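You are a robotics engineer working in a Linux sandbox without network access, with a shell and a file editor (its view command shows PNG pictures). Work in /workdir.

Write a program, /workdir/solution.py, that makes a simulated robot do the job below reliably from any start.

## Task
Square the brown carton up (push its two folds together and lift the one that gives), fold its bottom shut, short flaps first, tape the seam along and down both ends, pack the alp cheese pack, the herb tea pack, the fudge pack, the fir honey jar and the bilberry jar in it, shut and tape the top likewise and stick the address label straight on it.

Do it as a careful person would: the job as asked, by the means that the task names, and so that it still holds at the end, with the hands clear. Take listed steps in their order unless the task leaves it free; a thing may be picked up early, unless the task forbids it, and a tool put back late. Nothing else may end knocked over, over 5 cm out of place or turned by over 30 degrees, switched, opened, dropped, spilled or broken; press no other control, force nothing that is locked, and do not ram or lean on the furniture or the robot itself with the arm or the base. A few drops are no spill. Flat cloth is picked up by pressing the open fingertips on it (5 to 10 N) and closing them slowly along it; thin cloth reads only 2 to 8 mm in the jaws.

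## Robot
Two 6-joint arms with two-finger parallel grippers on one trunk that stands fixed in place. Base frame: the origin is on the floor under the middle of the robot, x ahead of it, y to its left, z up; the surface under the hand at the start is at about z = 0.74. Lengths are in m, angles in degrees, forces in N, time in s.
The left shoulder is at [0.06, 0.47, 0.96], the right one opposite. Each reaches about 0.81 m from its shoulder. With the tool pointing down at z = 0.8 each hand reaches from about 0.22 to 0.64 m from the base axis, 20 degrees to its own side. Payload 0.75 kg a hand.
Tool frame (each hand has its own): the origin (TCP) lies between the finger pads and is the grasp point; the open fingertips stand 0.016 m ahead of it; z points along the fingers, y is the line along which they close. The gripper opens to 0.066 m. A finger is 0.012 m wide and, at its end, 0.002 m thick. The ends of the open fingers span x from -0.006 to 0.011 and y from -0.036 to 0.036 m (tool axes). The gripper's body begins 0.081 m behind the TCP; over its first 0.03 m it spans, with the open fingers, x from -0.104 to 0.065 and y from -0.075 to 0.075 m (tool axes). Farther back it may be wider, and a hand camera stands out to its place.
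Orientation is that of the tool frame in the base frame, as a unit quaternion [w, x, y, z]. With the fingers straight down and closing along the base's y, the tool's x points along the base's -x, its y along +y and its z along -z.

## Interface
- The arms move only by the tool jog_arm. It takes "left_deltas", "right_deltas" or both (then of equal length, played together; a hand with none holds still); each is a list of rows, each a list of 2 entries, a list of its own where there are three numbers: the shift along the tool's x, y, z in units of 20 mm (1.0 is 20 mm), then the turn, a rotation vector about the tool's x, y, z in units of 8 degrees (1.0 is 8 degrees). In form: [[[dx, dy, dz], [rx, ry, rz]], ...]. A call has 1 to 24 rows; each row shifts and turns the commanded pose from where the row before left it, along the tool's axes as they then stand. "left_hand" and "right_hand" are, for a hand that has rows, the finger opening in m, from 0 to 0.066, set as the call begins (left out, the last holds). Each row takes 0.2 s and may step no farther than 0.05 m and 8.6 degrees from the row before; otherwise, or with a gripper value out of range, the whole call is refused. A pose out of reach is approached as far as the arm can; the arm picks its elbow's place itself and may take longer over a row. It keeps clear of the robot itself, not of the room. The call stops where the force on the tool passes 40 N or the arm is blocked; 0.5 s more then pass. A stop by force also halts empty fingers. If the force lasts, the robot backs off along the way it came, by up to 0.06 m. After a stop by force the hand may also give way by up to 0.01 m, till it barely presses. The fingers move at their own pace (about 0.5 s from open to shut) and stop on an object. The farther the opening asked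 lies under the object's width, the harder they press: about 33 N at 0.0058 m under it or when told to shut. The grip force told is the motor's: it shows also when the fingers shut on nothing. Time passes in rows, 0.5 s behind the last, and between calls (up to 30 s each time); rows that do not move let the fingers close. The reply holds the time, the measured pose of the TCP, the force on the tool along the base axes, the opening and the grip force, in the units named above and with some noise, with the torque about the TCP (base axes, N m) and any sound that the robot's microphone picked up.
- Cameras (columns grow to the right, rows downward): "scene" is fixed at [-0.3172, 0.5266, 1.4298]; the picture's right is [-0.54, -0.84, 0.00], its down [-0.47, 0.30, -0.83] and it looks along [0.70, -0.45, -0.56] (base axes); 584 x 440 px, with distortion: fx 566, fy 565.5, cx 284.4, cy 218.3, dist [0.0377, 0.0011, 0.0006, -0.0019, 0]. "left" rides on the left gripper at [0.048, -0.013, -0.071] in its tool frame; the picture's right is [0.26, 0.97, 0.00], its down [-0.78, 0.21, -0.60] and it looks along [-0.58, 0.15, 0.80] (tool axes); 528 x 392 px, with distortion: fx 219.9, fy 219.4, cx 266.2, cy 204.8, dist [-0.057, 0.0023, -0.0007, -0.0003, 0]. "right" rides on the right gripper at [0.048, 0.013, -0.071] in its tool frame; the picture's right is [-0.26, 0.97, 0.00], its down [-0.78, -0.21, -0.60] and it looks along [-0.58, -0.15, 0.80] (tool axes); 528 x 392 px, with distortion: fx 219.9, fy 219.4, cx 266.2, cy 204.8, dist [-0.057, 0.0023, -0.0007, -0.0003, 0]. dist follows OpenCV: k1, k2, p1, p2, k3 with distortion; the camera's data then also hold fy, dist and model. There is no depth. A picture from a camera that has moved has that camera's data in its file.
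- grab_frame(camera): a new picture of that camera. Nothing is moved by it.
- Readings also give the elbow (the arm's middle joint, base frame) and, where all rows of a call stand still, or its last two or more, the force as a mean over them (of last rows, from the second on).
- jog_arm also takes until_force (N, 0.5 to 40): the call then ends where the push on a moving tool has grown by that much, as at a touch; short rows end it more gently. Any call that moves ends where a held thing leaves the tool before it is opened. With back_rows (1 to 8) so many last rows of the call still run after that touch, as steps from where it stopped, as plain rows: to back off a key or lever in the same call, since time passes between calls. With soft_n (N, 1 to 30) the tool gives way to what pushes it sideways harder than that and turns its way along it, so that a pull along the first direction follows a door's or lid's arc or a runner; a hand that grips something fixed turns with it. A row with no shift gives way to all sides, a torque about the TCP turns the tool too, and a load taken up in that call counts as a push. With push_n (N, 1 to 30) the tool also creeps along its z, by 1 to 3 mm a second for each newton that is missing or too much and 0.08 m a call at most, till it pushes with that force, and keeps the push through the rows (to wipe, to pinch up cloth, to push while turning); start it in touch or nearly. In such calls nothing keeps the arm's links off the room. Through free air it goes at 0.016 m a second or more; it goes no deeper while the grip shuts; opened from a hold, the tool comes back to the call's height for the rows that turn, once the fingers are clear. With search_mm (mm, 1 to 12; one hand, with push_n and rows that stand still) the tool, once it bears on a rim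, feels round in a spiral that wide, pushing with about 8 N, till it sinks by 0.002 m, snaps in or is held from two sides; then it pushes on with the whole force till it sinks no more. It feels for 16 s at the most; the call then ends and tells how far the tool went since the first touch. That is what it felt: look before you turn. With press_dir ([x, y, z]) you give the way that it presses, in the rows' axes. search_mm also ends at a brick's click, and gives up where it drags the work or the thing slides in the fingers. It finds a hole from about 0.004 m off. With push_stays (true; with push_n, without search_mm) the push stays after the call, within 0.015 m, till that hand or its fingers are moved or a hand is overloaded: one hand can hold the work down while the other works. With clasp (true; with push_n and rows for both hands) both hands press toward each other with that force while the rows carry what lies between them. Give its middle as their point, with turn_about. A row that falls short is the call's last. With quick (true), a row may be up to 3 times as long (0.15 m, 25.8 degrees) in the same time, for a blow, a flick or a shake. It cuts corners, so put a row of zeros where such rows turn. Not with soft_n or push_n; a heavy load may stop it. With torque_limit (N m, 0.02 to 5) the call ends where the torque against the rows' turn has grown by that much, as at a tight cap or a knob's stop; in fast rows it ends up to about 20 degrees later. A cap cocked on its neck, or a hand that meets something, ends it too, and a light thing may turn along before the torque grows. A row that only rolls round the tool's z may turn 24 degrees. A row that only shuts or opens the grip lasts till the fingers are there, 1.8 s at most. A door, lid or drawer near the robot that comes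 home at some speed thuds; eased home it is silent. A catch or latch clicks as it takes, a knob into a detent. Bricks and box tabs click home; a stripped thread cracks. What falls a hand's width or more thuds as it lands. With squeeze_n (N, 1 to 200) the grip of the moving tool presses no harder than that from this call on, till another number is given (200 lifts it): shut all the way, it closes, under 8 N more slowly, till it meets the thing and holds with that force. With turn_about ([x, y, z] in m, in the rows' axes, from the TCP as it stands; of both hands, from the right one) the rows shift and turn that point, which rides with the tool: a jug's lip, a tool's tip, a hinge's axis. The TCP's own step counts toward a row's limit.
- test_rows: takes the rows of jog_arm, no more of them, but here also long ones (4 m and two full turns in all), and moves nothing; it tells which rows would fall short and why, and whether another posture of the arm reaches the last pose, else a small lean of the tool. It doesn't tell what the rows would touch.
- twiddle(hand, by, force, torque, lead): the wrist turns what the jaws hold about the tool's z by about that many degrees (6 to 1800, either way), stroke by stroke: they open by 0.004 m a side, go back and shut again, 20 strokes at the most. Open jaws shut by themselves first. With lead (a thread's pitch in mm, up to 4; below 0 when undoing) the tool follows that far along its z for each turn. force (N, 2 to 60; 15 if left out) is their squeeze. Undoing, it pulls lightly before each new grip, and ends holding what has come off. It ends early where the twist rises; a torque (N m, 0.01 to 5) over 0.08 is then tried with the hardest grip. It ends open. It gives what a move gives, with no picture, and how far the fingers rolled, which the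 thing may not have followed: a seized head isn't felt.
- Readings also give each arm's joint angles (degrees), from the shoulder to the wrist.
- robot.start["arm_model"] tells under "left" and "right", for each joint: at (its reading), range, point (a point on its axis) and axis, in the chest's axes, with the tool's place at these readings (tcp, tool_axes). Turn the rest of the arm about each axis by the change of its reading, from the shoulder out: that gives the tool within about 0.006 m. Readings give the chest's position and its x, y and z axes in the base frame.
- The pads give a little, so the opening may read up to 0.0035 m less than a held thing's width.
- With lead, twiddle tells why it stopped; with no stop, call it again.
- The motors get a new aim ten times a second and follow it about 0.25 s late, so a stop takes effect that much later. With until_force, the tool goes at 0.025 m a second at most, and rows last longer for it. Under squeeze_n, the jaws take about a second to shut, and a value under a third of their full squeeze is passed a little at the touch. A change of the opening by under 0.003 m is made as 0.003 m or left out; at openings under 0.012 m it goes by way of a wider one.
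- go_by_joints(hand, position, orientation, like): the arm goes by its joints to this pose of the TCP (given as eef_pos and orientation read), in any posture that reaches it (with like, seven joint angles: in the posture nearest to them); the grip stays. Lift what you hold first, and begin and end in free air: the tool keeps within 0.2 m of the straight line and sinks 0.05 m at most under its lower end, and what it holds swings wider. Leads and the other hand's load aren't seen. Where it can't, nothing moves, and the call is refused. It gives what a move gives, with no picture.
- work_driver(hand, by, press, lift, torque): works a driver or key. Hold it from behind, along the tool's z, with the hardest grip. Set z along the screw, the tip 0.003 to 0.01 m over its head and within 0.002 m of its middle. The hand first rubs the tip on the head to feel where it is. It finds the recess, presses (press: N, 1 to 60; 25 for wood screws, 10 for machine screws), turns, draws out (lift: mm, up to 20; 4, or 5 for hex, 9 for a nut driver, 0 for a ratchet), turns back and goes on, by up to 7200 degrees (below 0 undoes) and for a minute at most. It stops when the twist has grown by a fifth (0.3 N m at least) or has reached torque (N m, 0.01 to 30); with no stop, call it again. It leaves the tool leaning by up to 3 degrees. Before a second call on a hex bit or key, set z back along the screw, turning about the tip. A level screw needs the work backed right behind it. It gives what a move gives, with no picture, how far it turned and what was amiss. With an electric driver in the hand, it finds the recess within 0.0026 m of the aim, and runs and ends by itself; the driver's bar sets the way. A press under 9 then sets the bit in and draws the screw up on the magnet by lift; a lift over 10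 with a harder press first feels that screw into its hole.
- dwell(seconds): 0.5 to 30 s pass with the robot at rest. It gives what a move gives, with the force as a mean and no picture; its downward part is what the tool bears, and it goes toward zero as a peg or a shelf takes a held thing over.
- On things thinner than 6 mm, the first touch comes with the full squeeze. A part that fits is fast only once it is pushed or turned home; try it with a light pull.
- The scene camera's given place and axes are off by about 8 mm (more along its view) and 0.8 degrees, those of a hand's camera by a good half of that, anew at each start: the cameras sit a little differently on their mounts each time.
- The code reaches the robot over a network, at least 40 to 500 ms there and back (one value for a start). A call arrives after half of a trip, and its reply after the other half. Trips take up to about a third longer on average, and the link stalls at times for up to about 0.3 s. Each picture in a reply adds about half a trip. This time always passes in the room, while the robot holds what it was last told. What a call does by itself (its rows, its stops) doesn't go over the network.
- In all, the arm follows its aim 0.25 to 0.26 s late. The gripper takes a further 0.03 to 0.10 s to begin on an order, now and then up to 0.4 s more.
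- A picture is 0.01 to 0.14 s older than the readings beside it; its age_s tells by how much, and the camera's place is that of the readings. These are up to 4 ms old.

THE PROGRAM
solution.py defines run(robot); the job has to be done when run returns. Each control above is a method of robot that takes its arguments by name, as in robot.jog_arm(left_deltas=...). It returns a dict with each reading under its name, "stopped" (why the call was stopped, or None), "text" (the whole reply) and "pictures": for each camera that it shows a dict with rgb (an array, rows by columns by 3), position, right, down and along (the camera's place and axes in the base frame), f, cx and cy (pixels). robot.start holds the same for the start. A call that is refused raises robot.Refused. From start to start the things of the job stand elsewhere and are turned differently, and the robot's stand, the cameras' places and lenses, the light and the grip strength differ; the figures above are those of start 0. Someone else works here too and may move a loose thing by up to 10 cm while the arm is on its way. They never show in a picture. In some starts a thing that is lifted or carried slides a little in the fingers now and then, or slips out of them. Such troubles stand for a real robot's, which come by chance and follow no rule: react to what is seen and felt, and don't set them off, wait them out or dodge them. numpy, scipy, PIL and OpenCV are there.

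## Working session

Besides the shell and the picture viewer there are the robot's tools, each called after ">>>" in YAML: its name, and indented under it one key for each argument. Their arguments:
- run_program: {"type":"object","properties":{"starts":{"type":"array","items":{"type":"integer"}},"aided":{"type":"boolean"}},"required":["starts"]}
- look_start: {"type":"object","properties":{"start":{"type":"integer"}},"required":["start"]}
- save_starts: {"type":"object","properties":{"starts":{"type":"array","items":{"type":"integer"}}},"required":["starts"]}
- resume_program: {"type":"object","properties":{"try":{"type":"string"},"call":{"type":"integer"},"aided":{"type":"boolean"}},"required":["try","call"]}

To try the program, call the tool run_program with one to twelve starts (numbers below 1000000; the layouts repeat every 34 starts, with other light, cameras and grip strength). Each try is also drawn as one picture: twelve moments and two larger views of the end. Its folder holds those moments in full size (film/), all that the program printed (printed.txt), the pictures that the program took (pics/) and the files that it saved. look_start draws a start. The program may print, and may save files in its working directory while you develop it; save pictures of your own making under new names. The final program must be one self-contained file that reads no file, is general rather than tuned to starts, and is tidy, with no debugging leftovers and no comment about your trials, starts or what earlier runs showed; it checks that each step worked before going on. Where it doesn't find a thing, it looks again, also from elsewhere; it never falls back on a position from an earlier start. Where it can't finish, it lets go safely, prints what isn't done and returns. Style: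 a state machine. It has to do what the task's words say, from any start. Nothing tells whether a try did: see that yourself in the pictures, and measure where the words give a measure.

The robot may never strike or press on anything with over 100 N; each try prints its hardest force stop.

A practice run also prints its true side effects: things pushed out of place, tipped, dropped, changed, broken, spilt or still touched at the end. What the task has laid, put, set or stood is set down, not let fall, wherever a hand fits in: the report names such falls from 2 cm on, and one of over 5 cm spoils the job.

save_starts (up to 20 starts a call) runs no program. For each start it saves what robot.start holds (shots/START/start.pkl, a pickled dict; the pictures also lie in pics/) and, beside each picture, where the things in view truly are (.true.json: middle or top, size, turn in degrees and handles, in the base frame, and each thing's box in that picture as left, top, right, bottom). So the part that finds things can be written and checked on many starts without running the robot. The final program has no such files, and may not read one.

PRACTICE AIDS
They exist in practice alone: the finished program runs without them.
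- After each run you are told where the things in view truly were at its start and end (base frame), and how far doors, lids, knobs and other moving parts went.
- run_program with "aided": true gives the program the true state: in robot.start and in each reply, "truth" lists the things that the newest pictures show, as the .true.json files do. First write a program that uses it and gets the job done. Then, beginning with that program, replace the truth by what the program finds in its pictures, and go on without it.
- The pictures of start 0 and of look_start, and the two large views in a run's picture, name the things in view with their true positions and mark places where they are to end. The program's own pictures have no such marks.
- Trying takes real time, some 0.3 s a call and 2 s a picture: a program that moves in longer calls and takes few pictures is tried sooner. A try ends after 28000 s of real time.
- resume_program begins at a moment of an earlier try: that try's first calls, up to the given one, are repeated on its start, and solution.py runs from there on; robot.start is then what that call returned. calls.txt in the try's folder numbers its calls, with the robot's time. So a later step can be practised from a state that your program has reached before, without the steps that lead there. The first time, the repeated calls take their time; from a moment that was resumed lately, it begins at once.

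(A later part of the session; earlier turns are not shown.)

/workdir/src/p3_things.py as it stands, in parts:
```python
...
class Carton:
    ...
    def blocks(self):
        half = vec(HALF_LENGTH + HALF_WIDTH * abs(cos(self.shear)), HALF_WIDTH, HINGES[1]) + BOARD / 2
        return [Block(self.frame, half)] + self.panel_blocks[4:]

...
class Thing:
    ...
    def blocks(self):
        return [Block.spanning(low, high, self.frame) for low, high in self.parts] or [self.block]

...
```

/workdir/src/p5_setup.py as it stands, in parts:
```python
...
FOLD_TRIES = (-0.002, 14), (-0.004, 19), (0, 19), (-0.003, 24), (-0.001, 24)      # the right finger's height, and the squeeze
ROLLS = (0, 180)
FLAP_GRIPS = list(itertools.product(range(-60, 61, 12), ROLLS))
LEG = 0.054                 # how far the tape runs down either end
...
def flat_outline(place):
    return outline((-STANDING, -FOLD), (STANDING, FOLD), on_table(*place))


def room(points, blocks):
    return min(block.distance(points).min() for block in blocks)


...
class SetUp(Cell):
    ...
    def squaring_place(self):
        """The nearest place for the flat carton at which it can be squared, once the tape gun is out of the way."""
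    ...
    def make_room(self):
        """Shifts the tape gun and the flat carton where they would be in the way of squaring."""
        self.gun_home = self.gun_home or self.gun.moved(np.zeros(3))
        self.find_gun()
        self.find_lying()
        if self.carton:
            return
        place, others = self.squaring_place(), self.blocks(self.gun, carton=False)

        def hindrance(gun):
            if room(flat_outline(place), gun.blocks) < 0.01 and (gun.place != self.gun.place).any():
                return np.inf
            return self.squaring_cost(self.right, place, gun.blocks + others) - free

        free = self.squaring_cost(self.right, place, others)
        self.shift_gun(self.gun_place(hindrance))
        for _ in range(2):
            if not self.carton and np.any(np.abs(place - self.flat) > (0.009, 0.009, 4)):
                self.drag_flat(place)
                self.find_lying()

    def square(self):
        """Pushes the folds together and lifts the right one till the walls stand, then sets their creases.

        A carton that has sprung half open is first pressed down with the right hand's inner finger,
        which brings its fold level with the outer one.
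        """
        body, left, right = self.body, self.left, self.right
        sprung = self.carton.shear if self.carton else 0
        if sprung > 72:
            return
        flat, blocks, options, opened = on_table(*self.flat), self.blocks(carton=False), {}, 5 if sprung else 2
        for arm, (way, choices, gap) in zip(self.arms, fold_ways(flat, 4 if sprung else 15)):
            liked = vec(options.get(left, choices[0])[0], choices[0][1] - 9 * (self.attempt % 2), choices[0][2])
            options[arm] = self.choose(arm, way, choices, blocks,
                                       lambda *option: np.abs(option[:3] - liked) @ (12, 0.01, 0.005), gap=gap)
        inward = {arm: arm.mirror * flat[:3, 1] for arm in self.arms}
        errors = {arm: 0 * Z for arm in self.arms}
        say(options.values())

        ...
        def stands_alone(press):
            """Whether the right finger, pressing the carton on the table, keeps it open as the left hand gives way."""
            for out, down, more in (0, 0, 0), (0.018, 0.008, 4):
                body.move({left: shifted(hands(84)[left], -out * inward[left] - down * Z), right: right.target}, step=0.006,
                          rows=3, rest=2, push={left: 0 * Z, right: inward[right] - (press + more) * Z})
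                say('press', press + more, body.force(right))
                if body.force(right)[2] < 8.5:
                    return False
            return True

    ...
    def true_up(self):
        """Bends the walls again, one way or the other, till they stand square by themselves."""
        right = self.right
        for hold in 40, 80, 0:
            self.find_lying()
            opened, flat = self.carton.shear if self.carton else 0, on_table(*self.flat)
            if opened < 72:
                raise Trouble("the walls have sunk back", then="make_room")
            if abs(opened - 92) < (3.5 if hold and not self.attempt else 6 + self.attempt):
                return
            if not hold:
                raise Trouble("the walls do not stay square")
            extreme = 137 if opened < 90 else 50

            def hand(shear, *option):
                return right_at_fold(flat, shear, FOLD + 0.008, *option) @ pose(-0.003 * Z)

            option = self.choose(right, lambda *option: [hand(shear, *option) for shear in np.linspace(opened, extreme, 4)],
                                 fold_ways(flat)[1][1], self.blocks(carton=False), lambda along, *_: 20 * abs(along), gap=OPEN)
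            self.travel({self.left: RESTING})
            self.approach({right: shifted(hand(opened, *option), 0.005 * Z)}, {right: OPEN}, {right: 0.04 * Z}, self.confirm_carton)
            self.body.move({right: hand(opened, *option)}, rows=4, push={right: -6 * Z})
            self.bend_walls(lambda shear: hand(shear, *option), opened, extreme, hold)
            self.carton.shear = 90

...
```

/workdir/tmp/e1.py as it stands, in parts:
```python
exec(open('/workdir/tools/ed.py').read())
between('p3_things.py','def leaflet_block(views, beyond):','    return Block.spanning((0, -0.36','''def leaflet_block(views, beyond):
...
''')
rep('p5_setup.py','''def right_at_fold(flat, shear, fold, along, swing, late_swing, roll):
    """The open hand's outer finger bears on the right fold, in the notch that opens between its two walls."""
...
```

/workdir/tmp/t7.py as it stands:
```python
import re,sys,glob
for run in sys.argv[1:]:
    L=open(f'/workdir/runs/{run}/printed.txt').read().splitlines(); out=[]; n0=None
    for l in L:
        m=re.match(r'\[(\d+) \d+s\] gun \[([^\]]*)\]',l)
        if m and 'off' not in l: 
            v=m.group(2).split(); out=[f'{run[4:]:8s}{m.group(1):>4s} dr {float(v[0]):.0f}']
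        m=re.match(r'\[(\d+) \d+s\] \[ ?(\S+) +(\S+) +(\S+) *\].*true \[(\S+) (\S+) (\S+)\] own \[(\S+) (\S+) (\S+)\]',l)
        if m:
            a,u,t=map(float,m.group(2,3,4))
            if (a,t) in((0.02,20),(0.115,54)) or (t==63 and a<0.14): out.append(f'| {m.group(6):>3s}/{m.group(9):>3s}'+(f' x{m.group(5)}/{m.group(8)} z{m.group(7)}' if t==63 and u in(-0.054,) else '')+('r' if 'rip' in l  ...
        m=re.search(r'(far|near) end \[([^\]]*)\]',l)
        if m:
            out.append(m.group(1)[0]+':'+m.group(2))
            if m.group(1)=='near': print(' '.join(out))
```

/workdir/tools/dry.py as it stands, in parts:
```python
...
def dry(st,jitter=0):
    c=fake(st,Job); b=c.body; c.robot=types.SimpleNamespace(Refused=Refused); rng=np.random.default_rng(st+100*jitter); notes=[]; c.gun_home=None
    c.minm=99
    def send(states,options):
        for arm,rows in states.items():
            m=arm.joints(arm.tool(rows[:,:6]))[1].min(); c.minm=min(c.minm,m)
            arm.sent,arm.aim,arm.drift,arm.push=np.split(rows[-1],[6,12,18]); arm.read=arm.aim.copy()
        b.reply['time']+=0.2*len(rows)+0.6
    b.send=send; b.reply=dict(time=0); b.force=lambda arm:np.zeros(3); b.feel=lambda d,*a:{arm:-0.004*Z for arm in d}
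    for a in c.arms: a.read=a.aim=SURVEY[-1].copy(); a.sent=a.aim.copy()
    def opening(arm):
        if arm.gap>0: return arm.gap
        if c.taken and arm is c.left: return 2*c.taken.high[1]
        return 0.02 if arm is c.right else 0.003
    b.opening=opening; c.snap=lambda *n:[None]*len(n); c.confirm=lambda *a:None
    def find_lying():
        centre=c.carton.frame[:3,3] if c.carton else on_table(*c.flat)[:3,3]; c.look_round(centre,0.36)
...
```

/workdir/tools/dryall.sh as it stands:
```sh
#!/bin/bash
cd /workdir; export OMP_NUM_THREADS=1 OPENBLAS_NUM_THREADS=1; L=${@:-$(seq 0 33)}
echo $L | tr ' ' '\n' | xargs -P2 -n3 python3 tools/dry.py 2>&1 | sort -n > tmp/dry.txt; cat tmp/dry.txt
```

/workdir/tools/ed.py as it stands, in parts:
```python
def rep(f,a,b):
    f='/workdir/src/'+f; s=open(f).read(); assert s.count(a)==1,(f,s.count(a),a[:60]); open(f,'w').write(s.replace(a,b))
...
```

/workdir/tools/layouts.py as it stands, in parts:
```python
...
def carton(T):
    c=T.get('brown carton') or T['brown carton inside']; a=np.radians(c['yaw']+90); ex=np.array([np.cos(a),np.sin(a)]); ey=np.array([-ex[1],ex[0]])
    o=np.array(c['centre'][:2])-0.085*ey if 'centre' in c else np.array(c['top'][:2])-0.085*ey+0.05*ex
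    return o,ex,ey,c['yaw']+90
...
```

View /workdir/runs/080_start22/film.png

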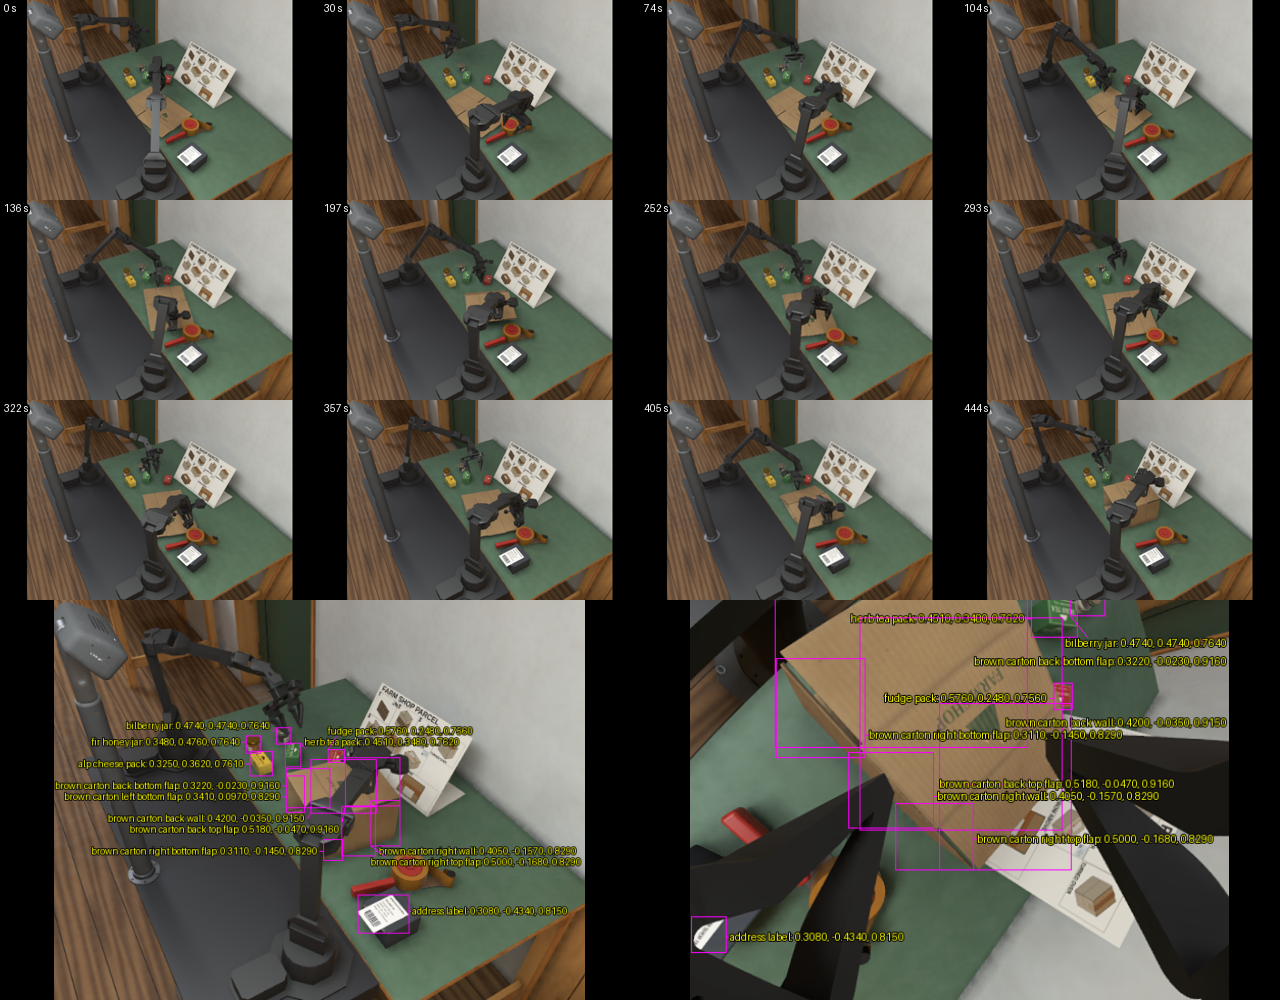

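```bash
cd /workdir && cat > tmp/e2.py <<'E'
exec(open('/workdir/tools/ed.py').read())
rep('p5_setup.py','''        if self.carton:
            return
        place, others = self.squaring_place(), self.blocks(self.gun, carton=False)

        def hindrance(gun):
            if room(flat_outline(place), gun.blocks) < 0.01 and (gun.place != self.gun.place).any():
''','''        if self.carton and self.carton.shear > RAISED:
            return "true_up"
        place, others = self.flat if self.carton else self.squaring_place(), self.blocks(self.gun, carton=False)

        def hindrance(gun):
            if room(flat_outline(place), gun.blocks) < 0.01 and (self.carton or (gun.place != self.gun.place).any()):
''')
rep('p5_setup.py','''        if sprung > 72:
            return
''','')
rep('p5_setup.py','''            if opened < 72:
''','''            if opened <= RAISED:
''')
rep('p5_setup.py','''ROLLS = (0, 180)
''','''RAISED = 72                 # from this angle on the walls can be bent by pressing on their top corner
ROLLS = (0, 180)
''')
rep('p5_setup.py','(0.018, 0.008, 4):','(0.018, 0.008, 3):')
E
python3 tmp/e2.py; sed -i 's/b.force=lambda arm:np.zeros(3)/b.force=lambda arm:-1.5*arm.push*(arm is b.right)/' tools/dry.py; sed -n '/def make_room/,/def true_up/p' src/p5_setup.py; cat src/p8_label.py
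```

```text
    def make_room(self):
        """Shifts the tape gun and the flat carton where they would be in the way of squaring."""
        self.gun_home = self.gun_home or self.gun.moved(np.zeros(3))
        self.find_gun()
        self.find_lying()
        if self.carton and self.carton.shear > RAISED:
            return "true_up"
        place, others = self.flat if self.carton else self.squaring_place(), self.blocks(self.gun, carton=False)

        def hindrance(gun):
            if room(flat_outline(place), gun.blocks) < 0.01 and (self.carton or (gun.place != self.gun.place).any()):
                return np.inf
            return self.squaring_cost(self.right, place, gun.blocks + others) - free

        free = self.squaring_cost(self.right, place, others)
        self.shift_gun(self.gun_place(hindrance))
        for _ in range(2):
            if not self.carton and np.any(np.abs(place - self.flat) > (0.009, 0.009, 4)):
                self.drag_flat(place)
                self.find_lying()

    def square(self):
        """Pushes the folds together and lifts the right one till the walls stand, then sets their creases.

        A carton that has sprung half open is first pressed down with the right hand's inner finger,
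        which brings its fold level with the outer one.
        """
        body, left, right = self.body, self.left, self.right
        sprung = self.carton.shear if self.carton else 0
        flat, blocks, options, opened = on_table(*self.flat), self.blocks(carton=False), {}, 5 if sprung else 2
        for arm, (way, choices, gap) in zip(self.arms, fold_ways(flat, 4 if sprung else 15)):
            liked = vec(options.get(left, choices[0])[0], choices[0][1] - 9 * (self.attempt % 2), choices[0][2])
            options[arm] = self.choose(arm, way, choices, blocks,
                                       lambda *option: np.abs(option[:3] - liked) @ (12, 0.01, 0.005), gap=gap)
        inward = {arm: arm.mirror * flat[:3, 1] for arm in self.arms}
        errors = {arm: 0 * Z for arm in self.arms}
        say(options.values())

        def hands(shear, out=0.0, up=(0, 0)):
            return {arm: shifted(way(flat, shear, left_fold(flat, shear), *options[arm]), errors[arm] - out * inward[arm] + lift * Z)
                    for arm, way, lift in zip(self.arms, (left_at_fold, right_at_fold), up)}

        def squeeze(force, shear=0):
            return {left: (force + 2 * (shear > 54)) * inward[left] - 2 * Z,
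                    right: force * (cos(0.41 * shear) * inward[right] - sin(0.41 * shear) * Z)}

        def edge_in(out, up, force):
            """The left fingertips slide over the table, and are raised a little where they stick on it."""
            for _ in range(3):
                body.move(hands(opened, out, (0, up)), step=0.003, rest=2, push=squeeze(force, opened))
                if body.force(left)[2] < 13:
                    break
                say('stuck', body.force(left))
                errors[left] += 0.0012 * Z
                body.move(hands(opened, out + 0.005, (0, up)), step=0.004, rest=0)

        def touch(higher):
            for out, up in (0.014, 0.005), (0.01, 0.003), (0.006, 0.001):
                edge_in(out, higher + up, 0)
                body.settle(right)
            say('right high', (right.where - right.target)[2, 3])
            if (right.where - right.target)[2, 3] > 0.003:
                body.trim(right)
            edge_in(0, higher, 1)
            body.stay(left, right, rows=3, rest=2, push=squeeze(7, opened))
            ahead = {arm: (arm.where - arm.target)[:3, 3] @ inward[arm] for arm in self.arms}
            say('ahead', *ahead.values(), right.tip)
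            if sum(ahead.values()) > 0.01:
                raise Trouble("a finger missed its fold")
            for arm in self.arms:
                errors[arm] += np.clip(ahead[arm], -0.008, 0.008) * inward[arm]

        def gives(higher, hardest):
            touch(higher)
            body.move(hands(opened, 0, (0, higher + 0.01)), step=0.004, push=squeeze(9))
            body.stay(left, right, rows=2, rest=2, push=squeeze(hardest))
            for shear, force in (15, hardest - 2), (30, 8):
                body.move(hands(shear), step=0.012, rest=2, push=squeeze(force, shear))
            lag = sum((arm.target - arm.where)[:3, 3] @ inward[arm] for arm in self.arms)
            say('lag', round(lag, 4), wall())
            if lag < -0.014:
                raise Trouble("a finger slipped off its fold")
            if lag > 0.007:
                body.move(hands(opened), step=0.012, push=squeeze(5))
                body.move(hands(opened, 0.008), rows=3, push=squeeze(0))
            return lag <= 0.007

        def stands_alone(press):
            """Whether the right finger, pressing the carton on the table, keeps it open as the left hand gives way."""
            for out, down, more in (0, 0, 0), (0.018, 0.008, 3):
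                body.move({left: shifted(hands(84)[left], -out * inward[left] - down * Z), right: right.target}, step=0.006,
                          rows=3, rest=2, push={left: 0 * Z, right: inward[right] - (press + more) * Z})
                say('press', press + more, body.force(right))
                if body.force(right)[2] < 8.5:
                    return False
            return True

        starts = hands(opened, 0.008, (0.003, -0.007))
        if sprung:
            flattening = [right_at_fold(flat, shear, FOLD - 0.016, *options[right]) for shear in np.linspace(sprung, opened, 6)]
            starts[right] = flattening[0]
        self.approach(starts, {left: 0, right: OPEN}, {arm: -0.07 * starts[arm][:3, 2] for arm in self.arms},
                      self.confirm_carton, 0.012)
        if sprung:
            body.move({right: flattening}, step=0.012)
        for arm, gone in body.feel({left: -Z} if sprung else {left: -Z, right: -Z}, 0.016).items():
            errors[arm] += gone + 0.003 * Z
        say('table', *errors.values())
        if max(errors[left][2], errors[right][2]) > 0.0055:
            raise Trouble("a finger came down on the carton")
        if not any(gives(*way) for way in FOLD_TRIES[self.attempt:self.attempt + 2]):
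            raise Trouble("the folds do not give")
        for shear, force in (42, 6), (54, 4), (64, 4), (74, 3), (84, 3):
            body.move(hands(shear), step=0.012, rest=0, push=squeeze(force, shear))
        if not any(stands_alone(press) for press in (6, 9, 12, 15, 18)):
            body.move({arm: [hands(shear)[arm] for shear in (74, 64, 54, 42, 30)] for arm in self.arms}, step=0.012, push=squeeze(2))
            raise Trouble("the carton does not stay under the finger")
        body.move({left: [shifted(left.target, up * Z - out * inward[left]) for out, up in ((0.004, 0.004), (0.012, 0.058))]}, step=0.01)
        self.carton = Carton(squared(flat))
        self.travel({left: RESTING})
        if body.force(right)[2] < 5:
            raise Trouble("the carton has slipped from under the finger")
        self.bend_walls(lambda shear: hands(shear)[right], 84, 137, 24)

    def bend_walls(self, hand, start, extreme, hold):
        """Leads the top corner on past square and keeps it there for some rows, while the creases take a set."""
        self.body.move({self.right: [hand(shear) for shear in np.linspace(start, extreme, 5)[1:]]}, step=0.012,
                       rest=hold, push={self.right: max(self.right.push[2], -8) * Z})
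        back = [shifted(hand(90 + share * (extreme - 90)), up * Z)
                for share, up in ((0.68, 0.001), (0.35, 0.003), (0.05, 0.012), (-0.15, 0.04))]
        self.body.move({self.right: back}, step=0.015, push={self.right: 0 * Z})

    def true_up(self):


# ---------------------------------------------------------------- labelling

LABEL_PLACE = vec(0, 0.04, TOP)
LABEL_BALLS = vec(*itertools.product((-0.03, 0.03), (-0.015, 0.015), (-0.01,), (0.04,)))


def pinch_point(yaw):
    """Where the label is taken: near one of the two corners that stand out from the feeder."""
    return vec(-0.046, -0.019 * np.sign(yaw), 0)


def pinching(yaw, pitch, roll):
    """The right hand at a corner of the label, in the label's frame."""
    return at_tip(pinch_point(yaw), spin(Z, yaw) @ spin(Y, pitch) @ axes_from(X, Z) @ spin(Z, roll))


def laid(yaw):
    """The label's frame on the carton, turned so that the corner in the hand lies toward the right arm."""
    return pose(LABEL_PLACE, spin(Z, 180 * (yaw > 0)))


class Label(Pack):
    """The steps that bring the address label from its feeder onto the carton."""

    pinch = None            # the hand's yaw, pitch and roll on the label, while it holds that
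    pinched_at = None       # the hand's pose as it took it

    def peel_label(self):
        body, right, label = self.body, self.right, self.label
        self.find_thing(label, arm=right)
        frame = label.frame @ pose(FEEDER * Z)

        def way(*option):
            grip = frame @ pinching(*option)
            return [shifted(grip, -0.035 * heading(label.place[2] + option[0])), grip] + [
                shifted(grip, frame[:3, :3] @ (ahead, 0, up))
                for ahead, up in ((0, 0.01), (0.003, 0.025), (0.01, 0.045), (0.025, 0.07), (0.04, 0.1), (0.04, 0.16))]

        def dislike(yaw, pitch, roll):
            laying = self.carton.frame @ laid(yaw) @ pinching(yaw, pitch - 15, roll)
            cost = self.rate(right, [[shifted(laying, 0.1 * Z), laying]], self.blocks(carton=False), gap=0)[0][0]
            return cost + abs(abs(yaw) - 65) / 30 + (pitch - 35) / 20 + 0.3 * (yaw > 0)

        options = itertools.product((-65, -50, -75, -35, 65, 50, 75, 35), (35, 45), ROLLS)
        pinch = self.choose(right, way, options, self.blocks(label), dislike, gap=0.03)
        say('pinch', pinch)
        poses = way(*pinch)
        self.approach({right: poses[0]}, {right: 0.03}, {right: 0.06 * Z}, lambda: self.confirm_thing(label))
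        body.trim(right)
        body.move({right: poses[1]}, step=0.008)
        body.grip(right, 0)
        body.move({right: poses[2:]}, step=0.008)
        self.pinch, self.pinched_at = pinch, poses[1]
        right.hold(np.linalg.inv(pinching(*pinch)), LABEL_BALLS, 0, 60)

    def release_label(self):
        self.pinch = None
        self.right.hold()

    def return_label(self):
        """Lays the label back on its feeder."""
        self.approach({self.right: shifted(self.pinched_at, 0.005 * Z)}, {}, {self.right: 0.1 * Z}, step=0.008)
        self.body.grip(self.right, 0.012)
        self.release_label()
        self.body.move({self.right: self.right.target @ pose(-0.08 * Z)}, step=0.008)

    def sight_label(self, grip):
        """Sees the label hang from the right hand over the carton. Tells how it has slid in the fingers."""
        frame = self.right.where @ np.linalg.inv(grip)
        views = self.look(frame[:3, 3] - 0.05 * Z, 0.25, {self.left: range(90, 181, 15)}, elevations=(50, 65))

        def slid(x, y, twist, *droop):
            return pose(corner + (x, y, 0), rotation(droop) @ spin(Z, twist)) @ pose(-corner)

        corner, sag = pinch_point(self.pinch[0]), 32 * heading(0.88 * self.pinch[0] + 90)
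        result = max((fit(views, lambda values: placed(frame @ slid(*values), LABEL), "white", np.r_[0, 0, twist, sag],
                          (0.005, 0.005, 8, 10, 10, 1e-3), 0.02, 0.005) for twist in (0, -18, 18)),
                     key=lambda result: result.support)
        say('hanging', result.values, round(result.support, 2), true_label(self))
        if result.support < 0.25:
            self.release_label()
            raise Trouble("the label is not in the hand", then="peel_label")
        return slid(*result.values[:3], 0, 0, 0)

    def stick_label(self):
        """Lays the label on, and holds it down with the left hand while the right one draws out from under it."""
        body, right = self.body, self.right
        if self.pinch is None:
            return
        self.inspect(0.02, 1)
        yaw, pitch, roll = self.pinch
        frame, grip = self.carton.frame @ laid(yaw), pinching(yaw, pitch - 15, roll)
        self.travel({right: shifted(frame @ grip, 0.1 * Z)})
        hand = frame @ np.linalg.inv(self.sight_label(grip)) @ grip
        self.confirm_carton()
        body.move({right: shifted(hand, 0.06 * Z)})
        body.trim(right)
        body.move({right: shifted(hand, 0.006 * Z)}, step=0.006)
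        self.release_label()
        self.press_down([at_tip(carry(laid(yaw), 0.035 * X), leaning(lean, toward) @ spin(Z, roll))
                         for lean in (35, 25, 45) for toward in (-60, -30) for roll in ROLLS], 0, 5, right.balls(right.aim))
        body.grip(right, 0.012)
        back = -heading(azimuth(hand[:3, 2]))
        body.move({right: [shifted(hand, 0.008 * Z + 0.015 * back), shifted(hand, 0.008 * Z + 0.06 * back),
                           shifted(hand, 0.05 * Z + 0.1 * back)]}, step=0.006)
        self.lift_left()

    def find_label(self):
        """Where the label lies on the carton: how far along and across the seam, and its turn."""
        views = self.inspect(0.02, 1)

        def lying_on_top(values):
            return placed(self.carton.frame @ pose((*values[:2], TOP), spin(Z, values[2])), LABEL)

        result = fit(views, lying_on_top, "white", (*LABEL_PLACE[:2], 0), (0.02, 0.02, 12), 0.03, 0.005)
        say('label', result.values, round(result.support, 2), true_label(self))
        if result.support < 0.25:
            raise Trouble("the label does not show on the carton", then="peel_label")
        return result.values

    def press_label(self):
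        """Dabs the label down all over, since a rub would drag the carton along, and checks how it lies."""
        body, right = self.body, self.right
        along, across, turn = self.find_label()
        frame = self.carton.frame @ pose((along, across, TOP), spin(Z, turn))
        self.travel({self.left: RESTING})

        def way(lean, roll):
            return [frame @ at_tip(x * X, spin(Y, lean) @ DOWN @ spin(Z, roll)) for x in (0, 0.023, 0.046, -0.023, -0.046)]

        dabs = way(*self.choose(right, way, itertools.product((0, 15, 30), ROLLS), self.blocks(carton=False), gap=0.05))
        self.approach({right: shifted(dabs[0], 0.012 * Z)}, {right: 0.015}, {right: 0.05 * Z}, self.confirm_carton)
        for gap in 0.015, 0.052:
            body.grip(right, gap)
            for dab in dabs:
                body.move({right: [shifted(dab, 0.012 * Z), shifted(dab, 0.002 * Z)]}, step=0.012, rest=0)
                body.stay(right, rows=2, rest=2, push={right: -4 * Z})
                body.move({right: shifted(dab, 0.012 * Z)}, rows=2, rest=0, push={right: 0 * Z})
        body.move({right: shifted(right.target, 0.06 * Z)})
        turn = self.find_label()[2]
        if abs(turn) > 8:
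            print(f"Not done: the label is on, but askew by {abs(turn):.0f} degrees.")
```

```bash
cd /workdir && python3 tmp/t7.py $(ls runs | grep 079_start | grep -v -e 53 -e 66) 2>&1 | cut -c1-200 | tail -24; J=0 bash tools/dryall.sh 19 32 4 22 | cut -c1-250
```

```text
start34  207 dr 48 |   8/  0 |   8/ -8 |  35/-12 |  41/-13 |  39/-16 |  41/-16 x144/116 z-50 f:28 25 29 33 n:2 1 1 2
start34  319 dr 49 |   4/  1 |  -3/ -8 |  -2/-13r |  -5/-14r |  -5/-16r |  -8/-17 x140/122 z-52 f:28 27 27 28 n:80 77 77 77
start34  726 dr 49 |   1/ -0 |  -4/ -7 |  -7/-13r |  -9/-14r | -10/-16r | -10/-17 x139/120 z-53 f:56 53 61 58 n:77 76 76 77
start35  191 dr 50 |   5/ -0 |   2/ -6 |  -2/-14r |  -2/-13 |  -6/-16r |  -6/-16 x140/119 z-61 f:37 36 37 38 n:72 70 69 71
start35  594 dr 51 |   3/ -1 |   3/ -4 |   4/-15r |   8/-13r |   8/-13 |  11/-13 x139/120 z-66r f:49 49 47 49 n:73 72 69 69
start36  214 dr 49 |   4/ -0 |  -3/ -7 |  -1/-13r |  -4/-13r |  -5/-15r |  -6/-17 x140/123 z-52 f:30 31 35 37 n:77 73 72 76
start36  609 dr 49 |   2/ -1 |  -3/ -6 |  -8/-13r | -10/-15 | -10/-17r | -10/-17 x138/125 z-56r f:53 49 50 50 n:77 79 80 82
start37  243 dr 49 |   5/  2 |   7/ -6 |   0/-11r |   0/-13 |  -2/-16r |  -3/-17 x142/117 z-41r f:47 46 45 46 n:76 72 69 72
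start37  695 dr 50 |   2/  0 |  -5/ -6 | -10/-14r | -11/-15 | -12/-17r | -13/-17 x140/124 z-54 f:55 50 53 51 n:77 73 71 70
start40  202 dr 48 |   4/ -1 |   1/ -4 |  10/-13r |  10/-14 |   8/-16r |   6/-16 x140/119 z-55 f:38 36 40 44 n:74 74 74 73
start40  660 dr 50 |   1/ -1 |  -1/ -5 |  -3/-14r |  -2/-16 |  -2/-16r |  -1/-16 x140/122 z-61r f:51 49 50 50 n:70 71 71 68
start41  190 dr 48 |   9/  2 |  -0/ -6 |  13/-13r |  15/-14 |  13/-15r |  14/-14 x141/119 z-58 f:34 30 36 37 n:72 74 72 69
start41  582 dr 47 |   3/ -2 |  -1/ -5 |  15/-15r |  19/-16 |  23/-14r |  25/-14 x143/115 z-61r f:50 49 48 58 n:76 76 73 73
start48  241 dr 52 |   2/  0 |   2/ -7 | -10/-12r | -11/-13 | -13/-15r | -14/-14 x140/119 z-43 f:50 49 49 45 n:72 73 70 70
start48  634 dr 51 |   3/  1 |  -0/ -4 |  -6/-14r |  -6/-15 |  -7/-15r |  -7/-14 x139/123 z-54r f:58 56 53 52 n:69 66 66 64
start52  201 dr 46 |   3/  0 |  -1/ -8 |   4/-13r |   9/-13 |  11/-14r |  12/-15 x143/111 z-43r f:27 27 30 32 n:75 75 76 74
start52  633 dr 46 |   3/ -0 |   6/ -6 |  17/-16r |  24/-16r |  27/-16 |  27/-16 x143/117 z-54 f:45 48 50 52 n:72 70 70 68
start58  244 dr 51 |   3/ -0 |  -6/ -9 |  -7/-12r | -12/-15r | -13/-16 | -15/-17 x140/120 z-48r f:27 26 31 35 n:76 74 72 74
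start58  653 dr 49 |  -2/ -3 |  -4/ -7 |  -9/-13r | -10/-16 | -11/-16r |  -9/-15 x139/123 z-57r f:53 51 52 53 n:82 80 78 77
start67  196 dr 48 |   8/ -1 |   4/ -7 |   7/-11r |   4/-14r |   1/-17r |   1/-16 x140/121 z-53 f:27 26 28 28 n:69 69 68 69
start67  660 dr 49 |   3/ -1 |   0/ -6 |  -1/-14r |  -3/-16 |  -2/-17r |  -2/-16 x139/126 z-59r f:40 41 43 48 n:71 68 70 69
4 35s drag[14  1 -8.] (35,-5,155 c0.0 s0.0 g0.0) (37,-2,155 c0.0 s0.0 g0.0)
19 36s mgun8.9/-8 (40,-8,150 c0.1 s0.6 g0.1) (42,-4,150 c0.0 s0.0 g0.0) rgun8.9/-8 (65, 35, 0) slide tgun1.2/8
22 39s drag[ 10  -3 -16.] mgun8.1/0 (37,-6,150 c0.0 s0.0 g0.0) (37,-1,155 c0.1 s0.0 g0.0) (65, 35, 0)
32 45s drag[ 0 -3 16.] mgun5.7/-0 (35,-5,155 c0.0 s0.0 g0.0) (37,-2,155 c0.0 s0.0 g0.0)
```

```bash
cd /workdir && cat tools/final.py && python3 tools/final.py && python3 -m pyflakes solution.py; wc solution.py; grep -n "say(\|truth\|open(" solution.py | head
```

```text
"""builds the final program: the sources without the development lines"""
import glob,re,sys
s=''.join(open(f).read() for f in sorted(glob.glob('/workdir/src/p[0-9]_*.py')))
s=''.join(l for l in s.splitlines(True) if not l.lstrip().startswith('say('))
s=re.sub(r'\n{4,}','\n\n\n',s)
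assert 'say(' not in s and 'true_' not in s.replace('true_up','')
open(sys.argv[1] if len(sys.argv)>1 else '/workdir/solution.py','w').write(s); compile(s,'s','exec'); print(len(s.splitlines()),'lines')
2776 lines
  2776  17719 146241 solution.py
python3.13: No module named pyflakes
```

```bash
cd /workdir && cat src/p9_job.py; head -60 solution.py
```

```text
# ---------------------------------------------------------------- the state machine

# Each state is a method, which may name the state to go on with. Otherwise the next one in this table follows.
STATES = {
    "survey": "find the things on the table",
    "gather": "bring the goods within easy reach",
    "make_room": "make room for squaring",
    "square": "square the carton up",
    "true_up": "make its walls stay square",
    "stand_up": "stand it on end",
    "fold_short_flaps": "fold the short flaps",
    "fold_long_flaps": "fold the long flaps",
    "place_for_taping": "place the carton for taping",
    "fetch_gun": "take up the tape gun",
    "tape": "tape the seam",
    "return_gun": "put the tape gun back",
    "check_tape": "check the tape",
    "turn_over": "turn the carton over",
    "align": "place it for packing",
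    "splay": "open its top",
    "pick": "take up the goods",
    "put": "pack the goods",
    "peel_label": "peel the label off",
    "stick_label": "stick the label on",
    "press_label": "press the label down",
    "tidy_gun": "leave the tape gun where it belongs",
    "rest": "take the hands clear",
}
# After trouble a state is tried again, but after these the carton has to be sought first.
RECOVERIES = {"square": "make_room", "stand_up": "find_fallen", "turn_over": "find_turned",
              "fold_short_flaps": "bring_back", "fold_long_flaps": "bring_back"}
TRIES = 4
SLIPS = 20                  # so many things may slip out of the hands before that counts against the tries


class Job(Label):
    def __init__(self, robot):
        super().__init__(robot)
        self.state = self.task = "survey"
        self.failures, self.slips = Counter(), 0

    def step(self):
        """Runs one state. After trouble the hands withdraw, and the robot looks afresh and tries again."""
        order = [*STATES, "done"]
        stage = self.state, self.upright, self.packed
        self.task, self.attempt = self.state if self.state in STATES else self.task, self.failures[stage]
        try:
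            self.state = getattr(self, self.state)() or order[order.index(self.state) + 1]
        except (Trouble, self.robot.Refused) as trouble:
            print(f"While trying to {STATES[self.task]}: {trouble}.")
            say('TROUBLE', [(f.name, f.lineno) for f in traceback.extract_tb(trouble.__traceback__)][1:4])
            slipped = self.withdraw()
            self.slips += slipped
            self.failures[stage] += not slipped or self.slips > SLIPS
            if self.failures[stage] >= TRIES:
                self.state = "give_up"
            else:
                self.state = getattr(trouble, "then", None) or RECOVERIES.get(self.state, self.state)

    def withdraw(self):
        """Lets go of all that the hands aren't meant to hold and backs them off. Tells whether a load has left them."""
        body, loads = self.body, sum(len(arm.load) for arm in self.arms)
        with suppress(Trouble, self.robot.Refused):
            body.move({arm: arm.where for arm in self.arms}, rows=2, rest=3, push=dict.fromkeys(self.arms, 0 * Z))
        if self.taken and not self.holds_thing():
            self.lose_thing()
        if self.held is not None and not self.holds_gun():
            self.lose_gun()
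        for arm in self.arms:
            if not len(arm.load) and arm.gap <= 0.02 and body.opening(arm) > 0.0005:
                with suppress(Trouble, self.robot.Refused):
                    body.grip(arm, min(body.opening(arm) + 0.015, OPEN))
        goals = {arm: self.way_out(arm) for arm in self.arms}
        for arms in self.arms, [self.left], [self.right]:
            with suppress(Trouble, self.robot.Refused):
                body.move({arm: goals[arm] for arm in arms}, step=0.012)
        return sum(len(arm.load) for arm in self.arms) < loads

    def way_out(self, arm):
        """A pose a little back and up for a hand that is close to something."""
        close = arm.clearance(arm.aim, self.blocks())[0] < 0.05
        poses = [shifted(arm.target, up * Z) @ pose(-back * Z) for back, up in ((0.04, 0.04), (0, 0.05), (0.04, 0))]
        return next((hand for hand in poses if close and arm.joints(hand)[1] > -2), arm.target)

    def rest(self):
        self.travel({arm: RESTING for arm in self.arms}, {arm: OPEN for arm in self.arms if not len(arm.load)})

    def give_up(self):
        """Puts down what the hands hold, takes them clear and tells what is left."""
        for needed, action in ((self.taken, self.put_aside), (self.held is not None, self.return_gun),
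                               (self.pinch, self.return_label), (True, self.rest)):
            if needed:
                with suppress(Trouble, self.robot.Refused):
                    action()
        end = "top" if self.upright else "bottom"
        print(f"Giving up at the carton's {end}, with {self.packed} of {len(self.goods)} goods packed. "
              f"Not done: {STATES[self.task]}, and all that follows it.")
        return "done"


def run(robot):
    job = Job(robot)
    while job.state != "done":
        job.step()
"""Sets up a carton, packs it, tapes it shut and labels it, with two arms and their cameras.

Lengths are in m, angles in degrees, forces in N. Poses are 4 x 4 matrices in the base frame.
"""
import itertools
from collections import Counter
from contextlib import suppress
from dataclasses import dataclass, field, replace

import cv2
import numpy as np
from scipy.ndimage import map_coordinates
from scipy.spatial.transform import Rotation

X, Y, Z = np.eye(3)
TABLE = 0.74


class Trouble(Exception):
    """A step did not go as it should. then names the state to go back to, unless that is the same one."""

    def __init__(self, message, then=None):
        super().__init__(message)
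        self.then = then


class NoWay(Trouble):
    """None of the ways that were thought of is within reach and clear."""


# ---------------------------------------------------------------- geometry

def vec(*values):
    return np.array(values, float)


def unit(v):
    return v / np.linalg.norm(v, axis=-1, keepdims=True)


def sin(degrees):
    return np.sin(np.radians(degrees))


def cos(degrees):
    return np.cos(np.radians(degrees))


def wrap(degrees, period=360):
    return (degrees + period / 2) % period - period / 2


def azimuth(v):
    return np.degrees(np.arctan2(v[..., 1], v[..., 0]))


def heading(degrees):
    return vec(cos(degrees), sin(degrees), 0)
```

```bash
cd /workdir && cat > tools/unused.py <<'E'
import ast,re,sys,collections
s=open('/workdir/solution.py').read(); t=ast.parse(s)
names=collections.Counter(re.findall(r'[A-Za-z_][A-Za-z_0-9]*',s))
for n in ast.walk(t):
    if isinstance(n,(ast.FunctionDef,ast.ClassDef)) and names[n.name]<2: print('unused def',n.name,n.lineno)
for n in t.body:
    if isinstance(n,ast.Assign):
        for m in ast.walk(n.targets[0]):
            if isinstance(m,ast.Name) and names[m.id]<2: print('unused const',m.id,n.lineno)
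    if isinstance(n,(ast.Import,ast.ImportFrom)):
        for a in n.names:
            if names[a.asname or a.name]<2: print('unused import',a.name)
for f in ast.walk(t):
    if isinstance(f,ast.FunctionDef):
        st={n.id for n in ast.walk(f) if isinstance(n,ast.Name) and isinstance(n.ctx,ast.Store)}|{a.arg for a in f.args.args}
        ld={n.id for n in ast.walk(f) if isinstance(n,ast.Name) and isinstance(n.ctx,ast.Load)}
        u=st-ld-{'_','self'}
        if u: print('unused local',f.name,f.lineno,u)
print('long',[i+1 for i,l in enumerate(s.splitlines()) if len(l)>120])
E
python3 tools/unused.py; cp -r src src_ctx19; cp solution.py sol_ctx20a.py
```

```text
unused def rolled 159
long [388, 550, 711, 733, 878, 926, 1046, 1090, 1119, 1163, 1172, 1213, 1235, 1277, 1278, 1289, 1295, 1333, 1383, 1410, 1418, 1443, 1456, 1505, 1579, 1625, 1670, 1717, 1725, 1740, 1742, 1774, 1775, 1777, 1786, 1801, 1805, 1821, 1831, 1856, 1888, 1894, 1899, 1937, 1951, 1957, 1960, 1963, 1975, 1989, 1991, 2066, 2168, 2177, 2191, 2206, 2263, 2265, 2273, 2290, 2298, 2311, 2314, 2348, 2350, 2352, 2362, 2401, 2419, 2431, 2457, 2466, 2514, 2631, 2658]
```

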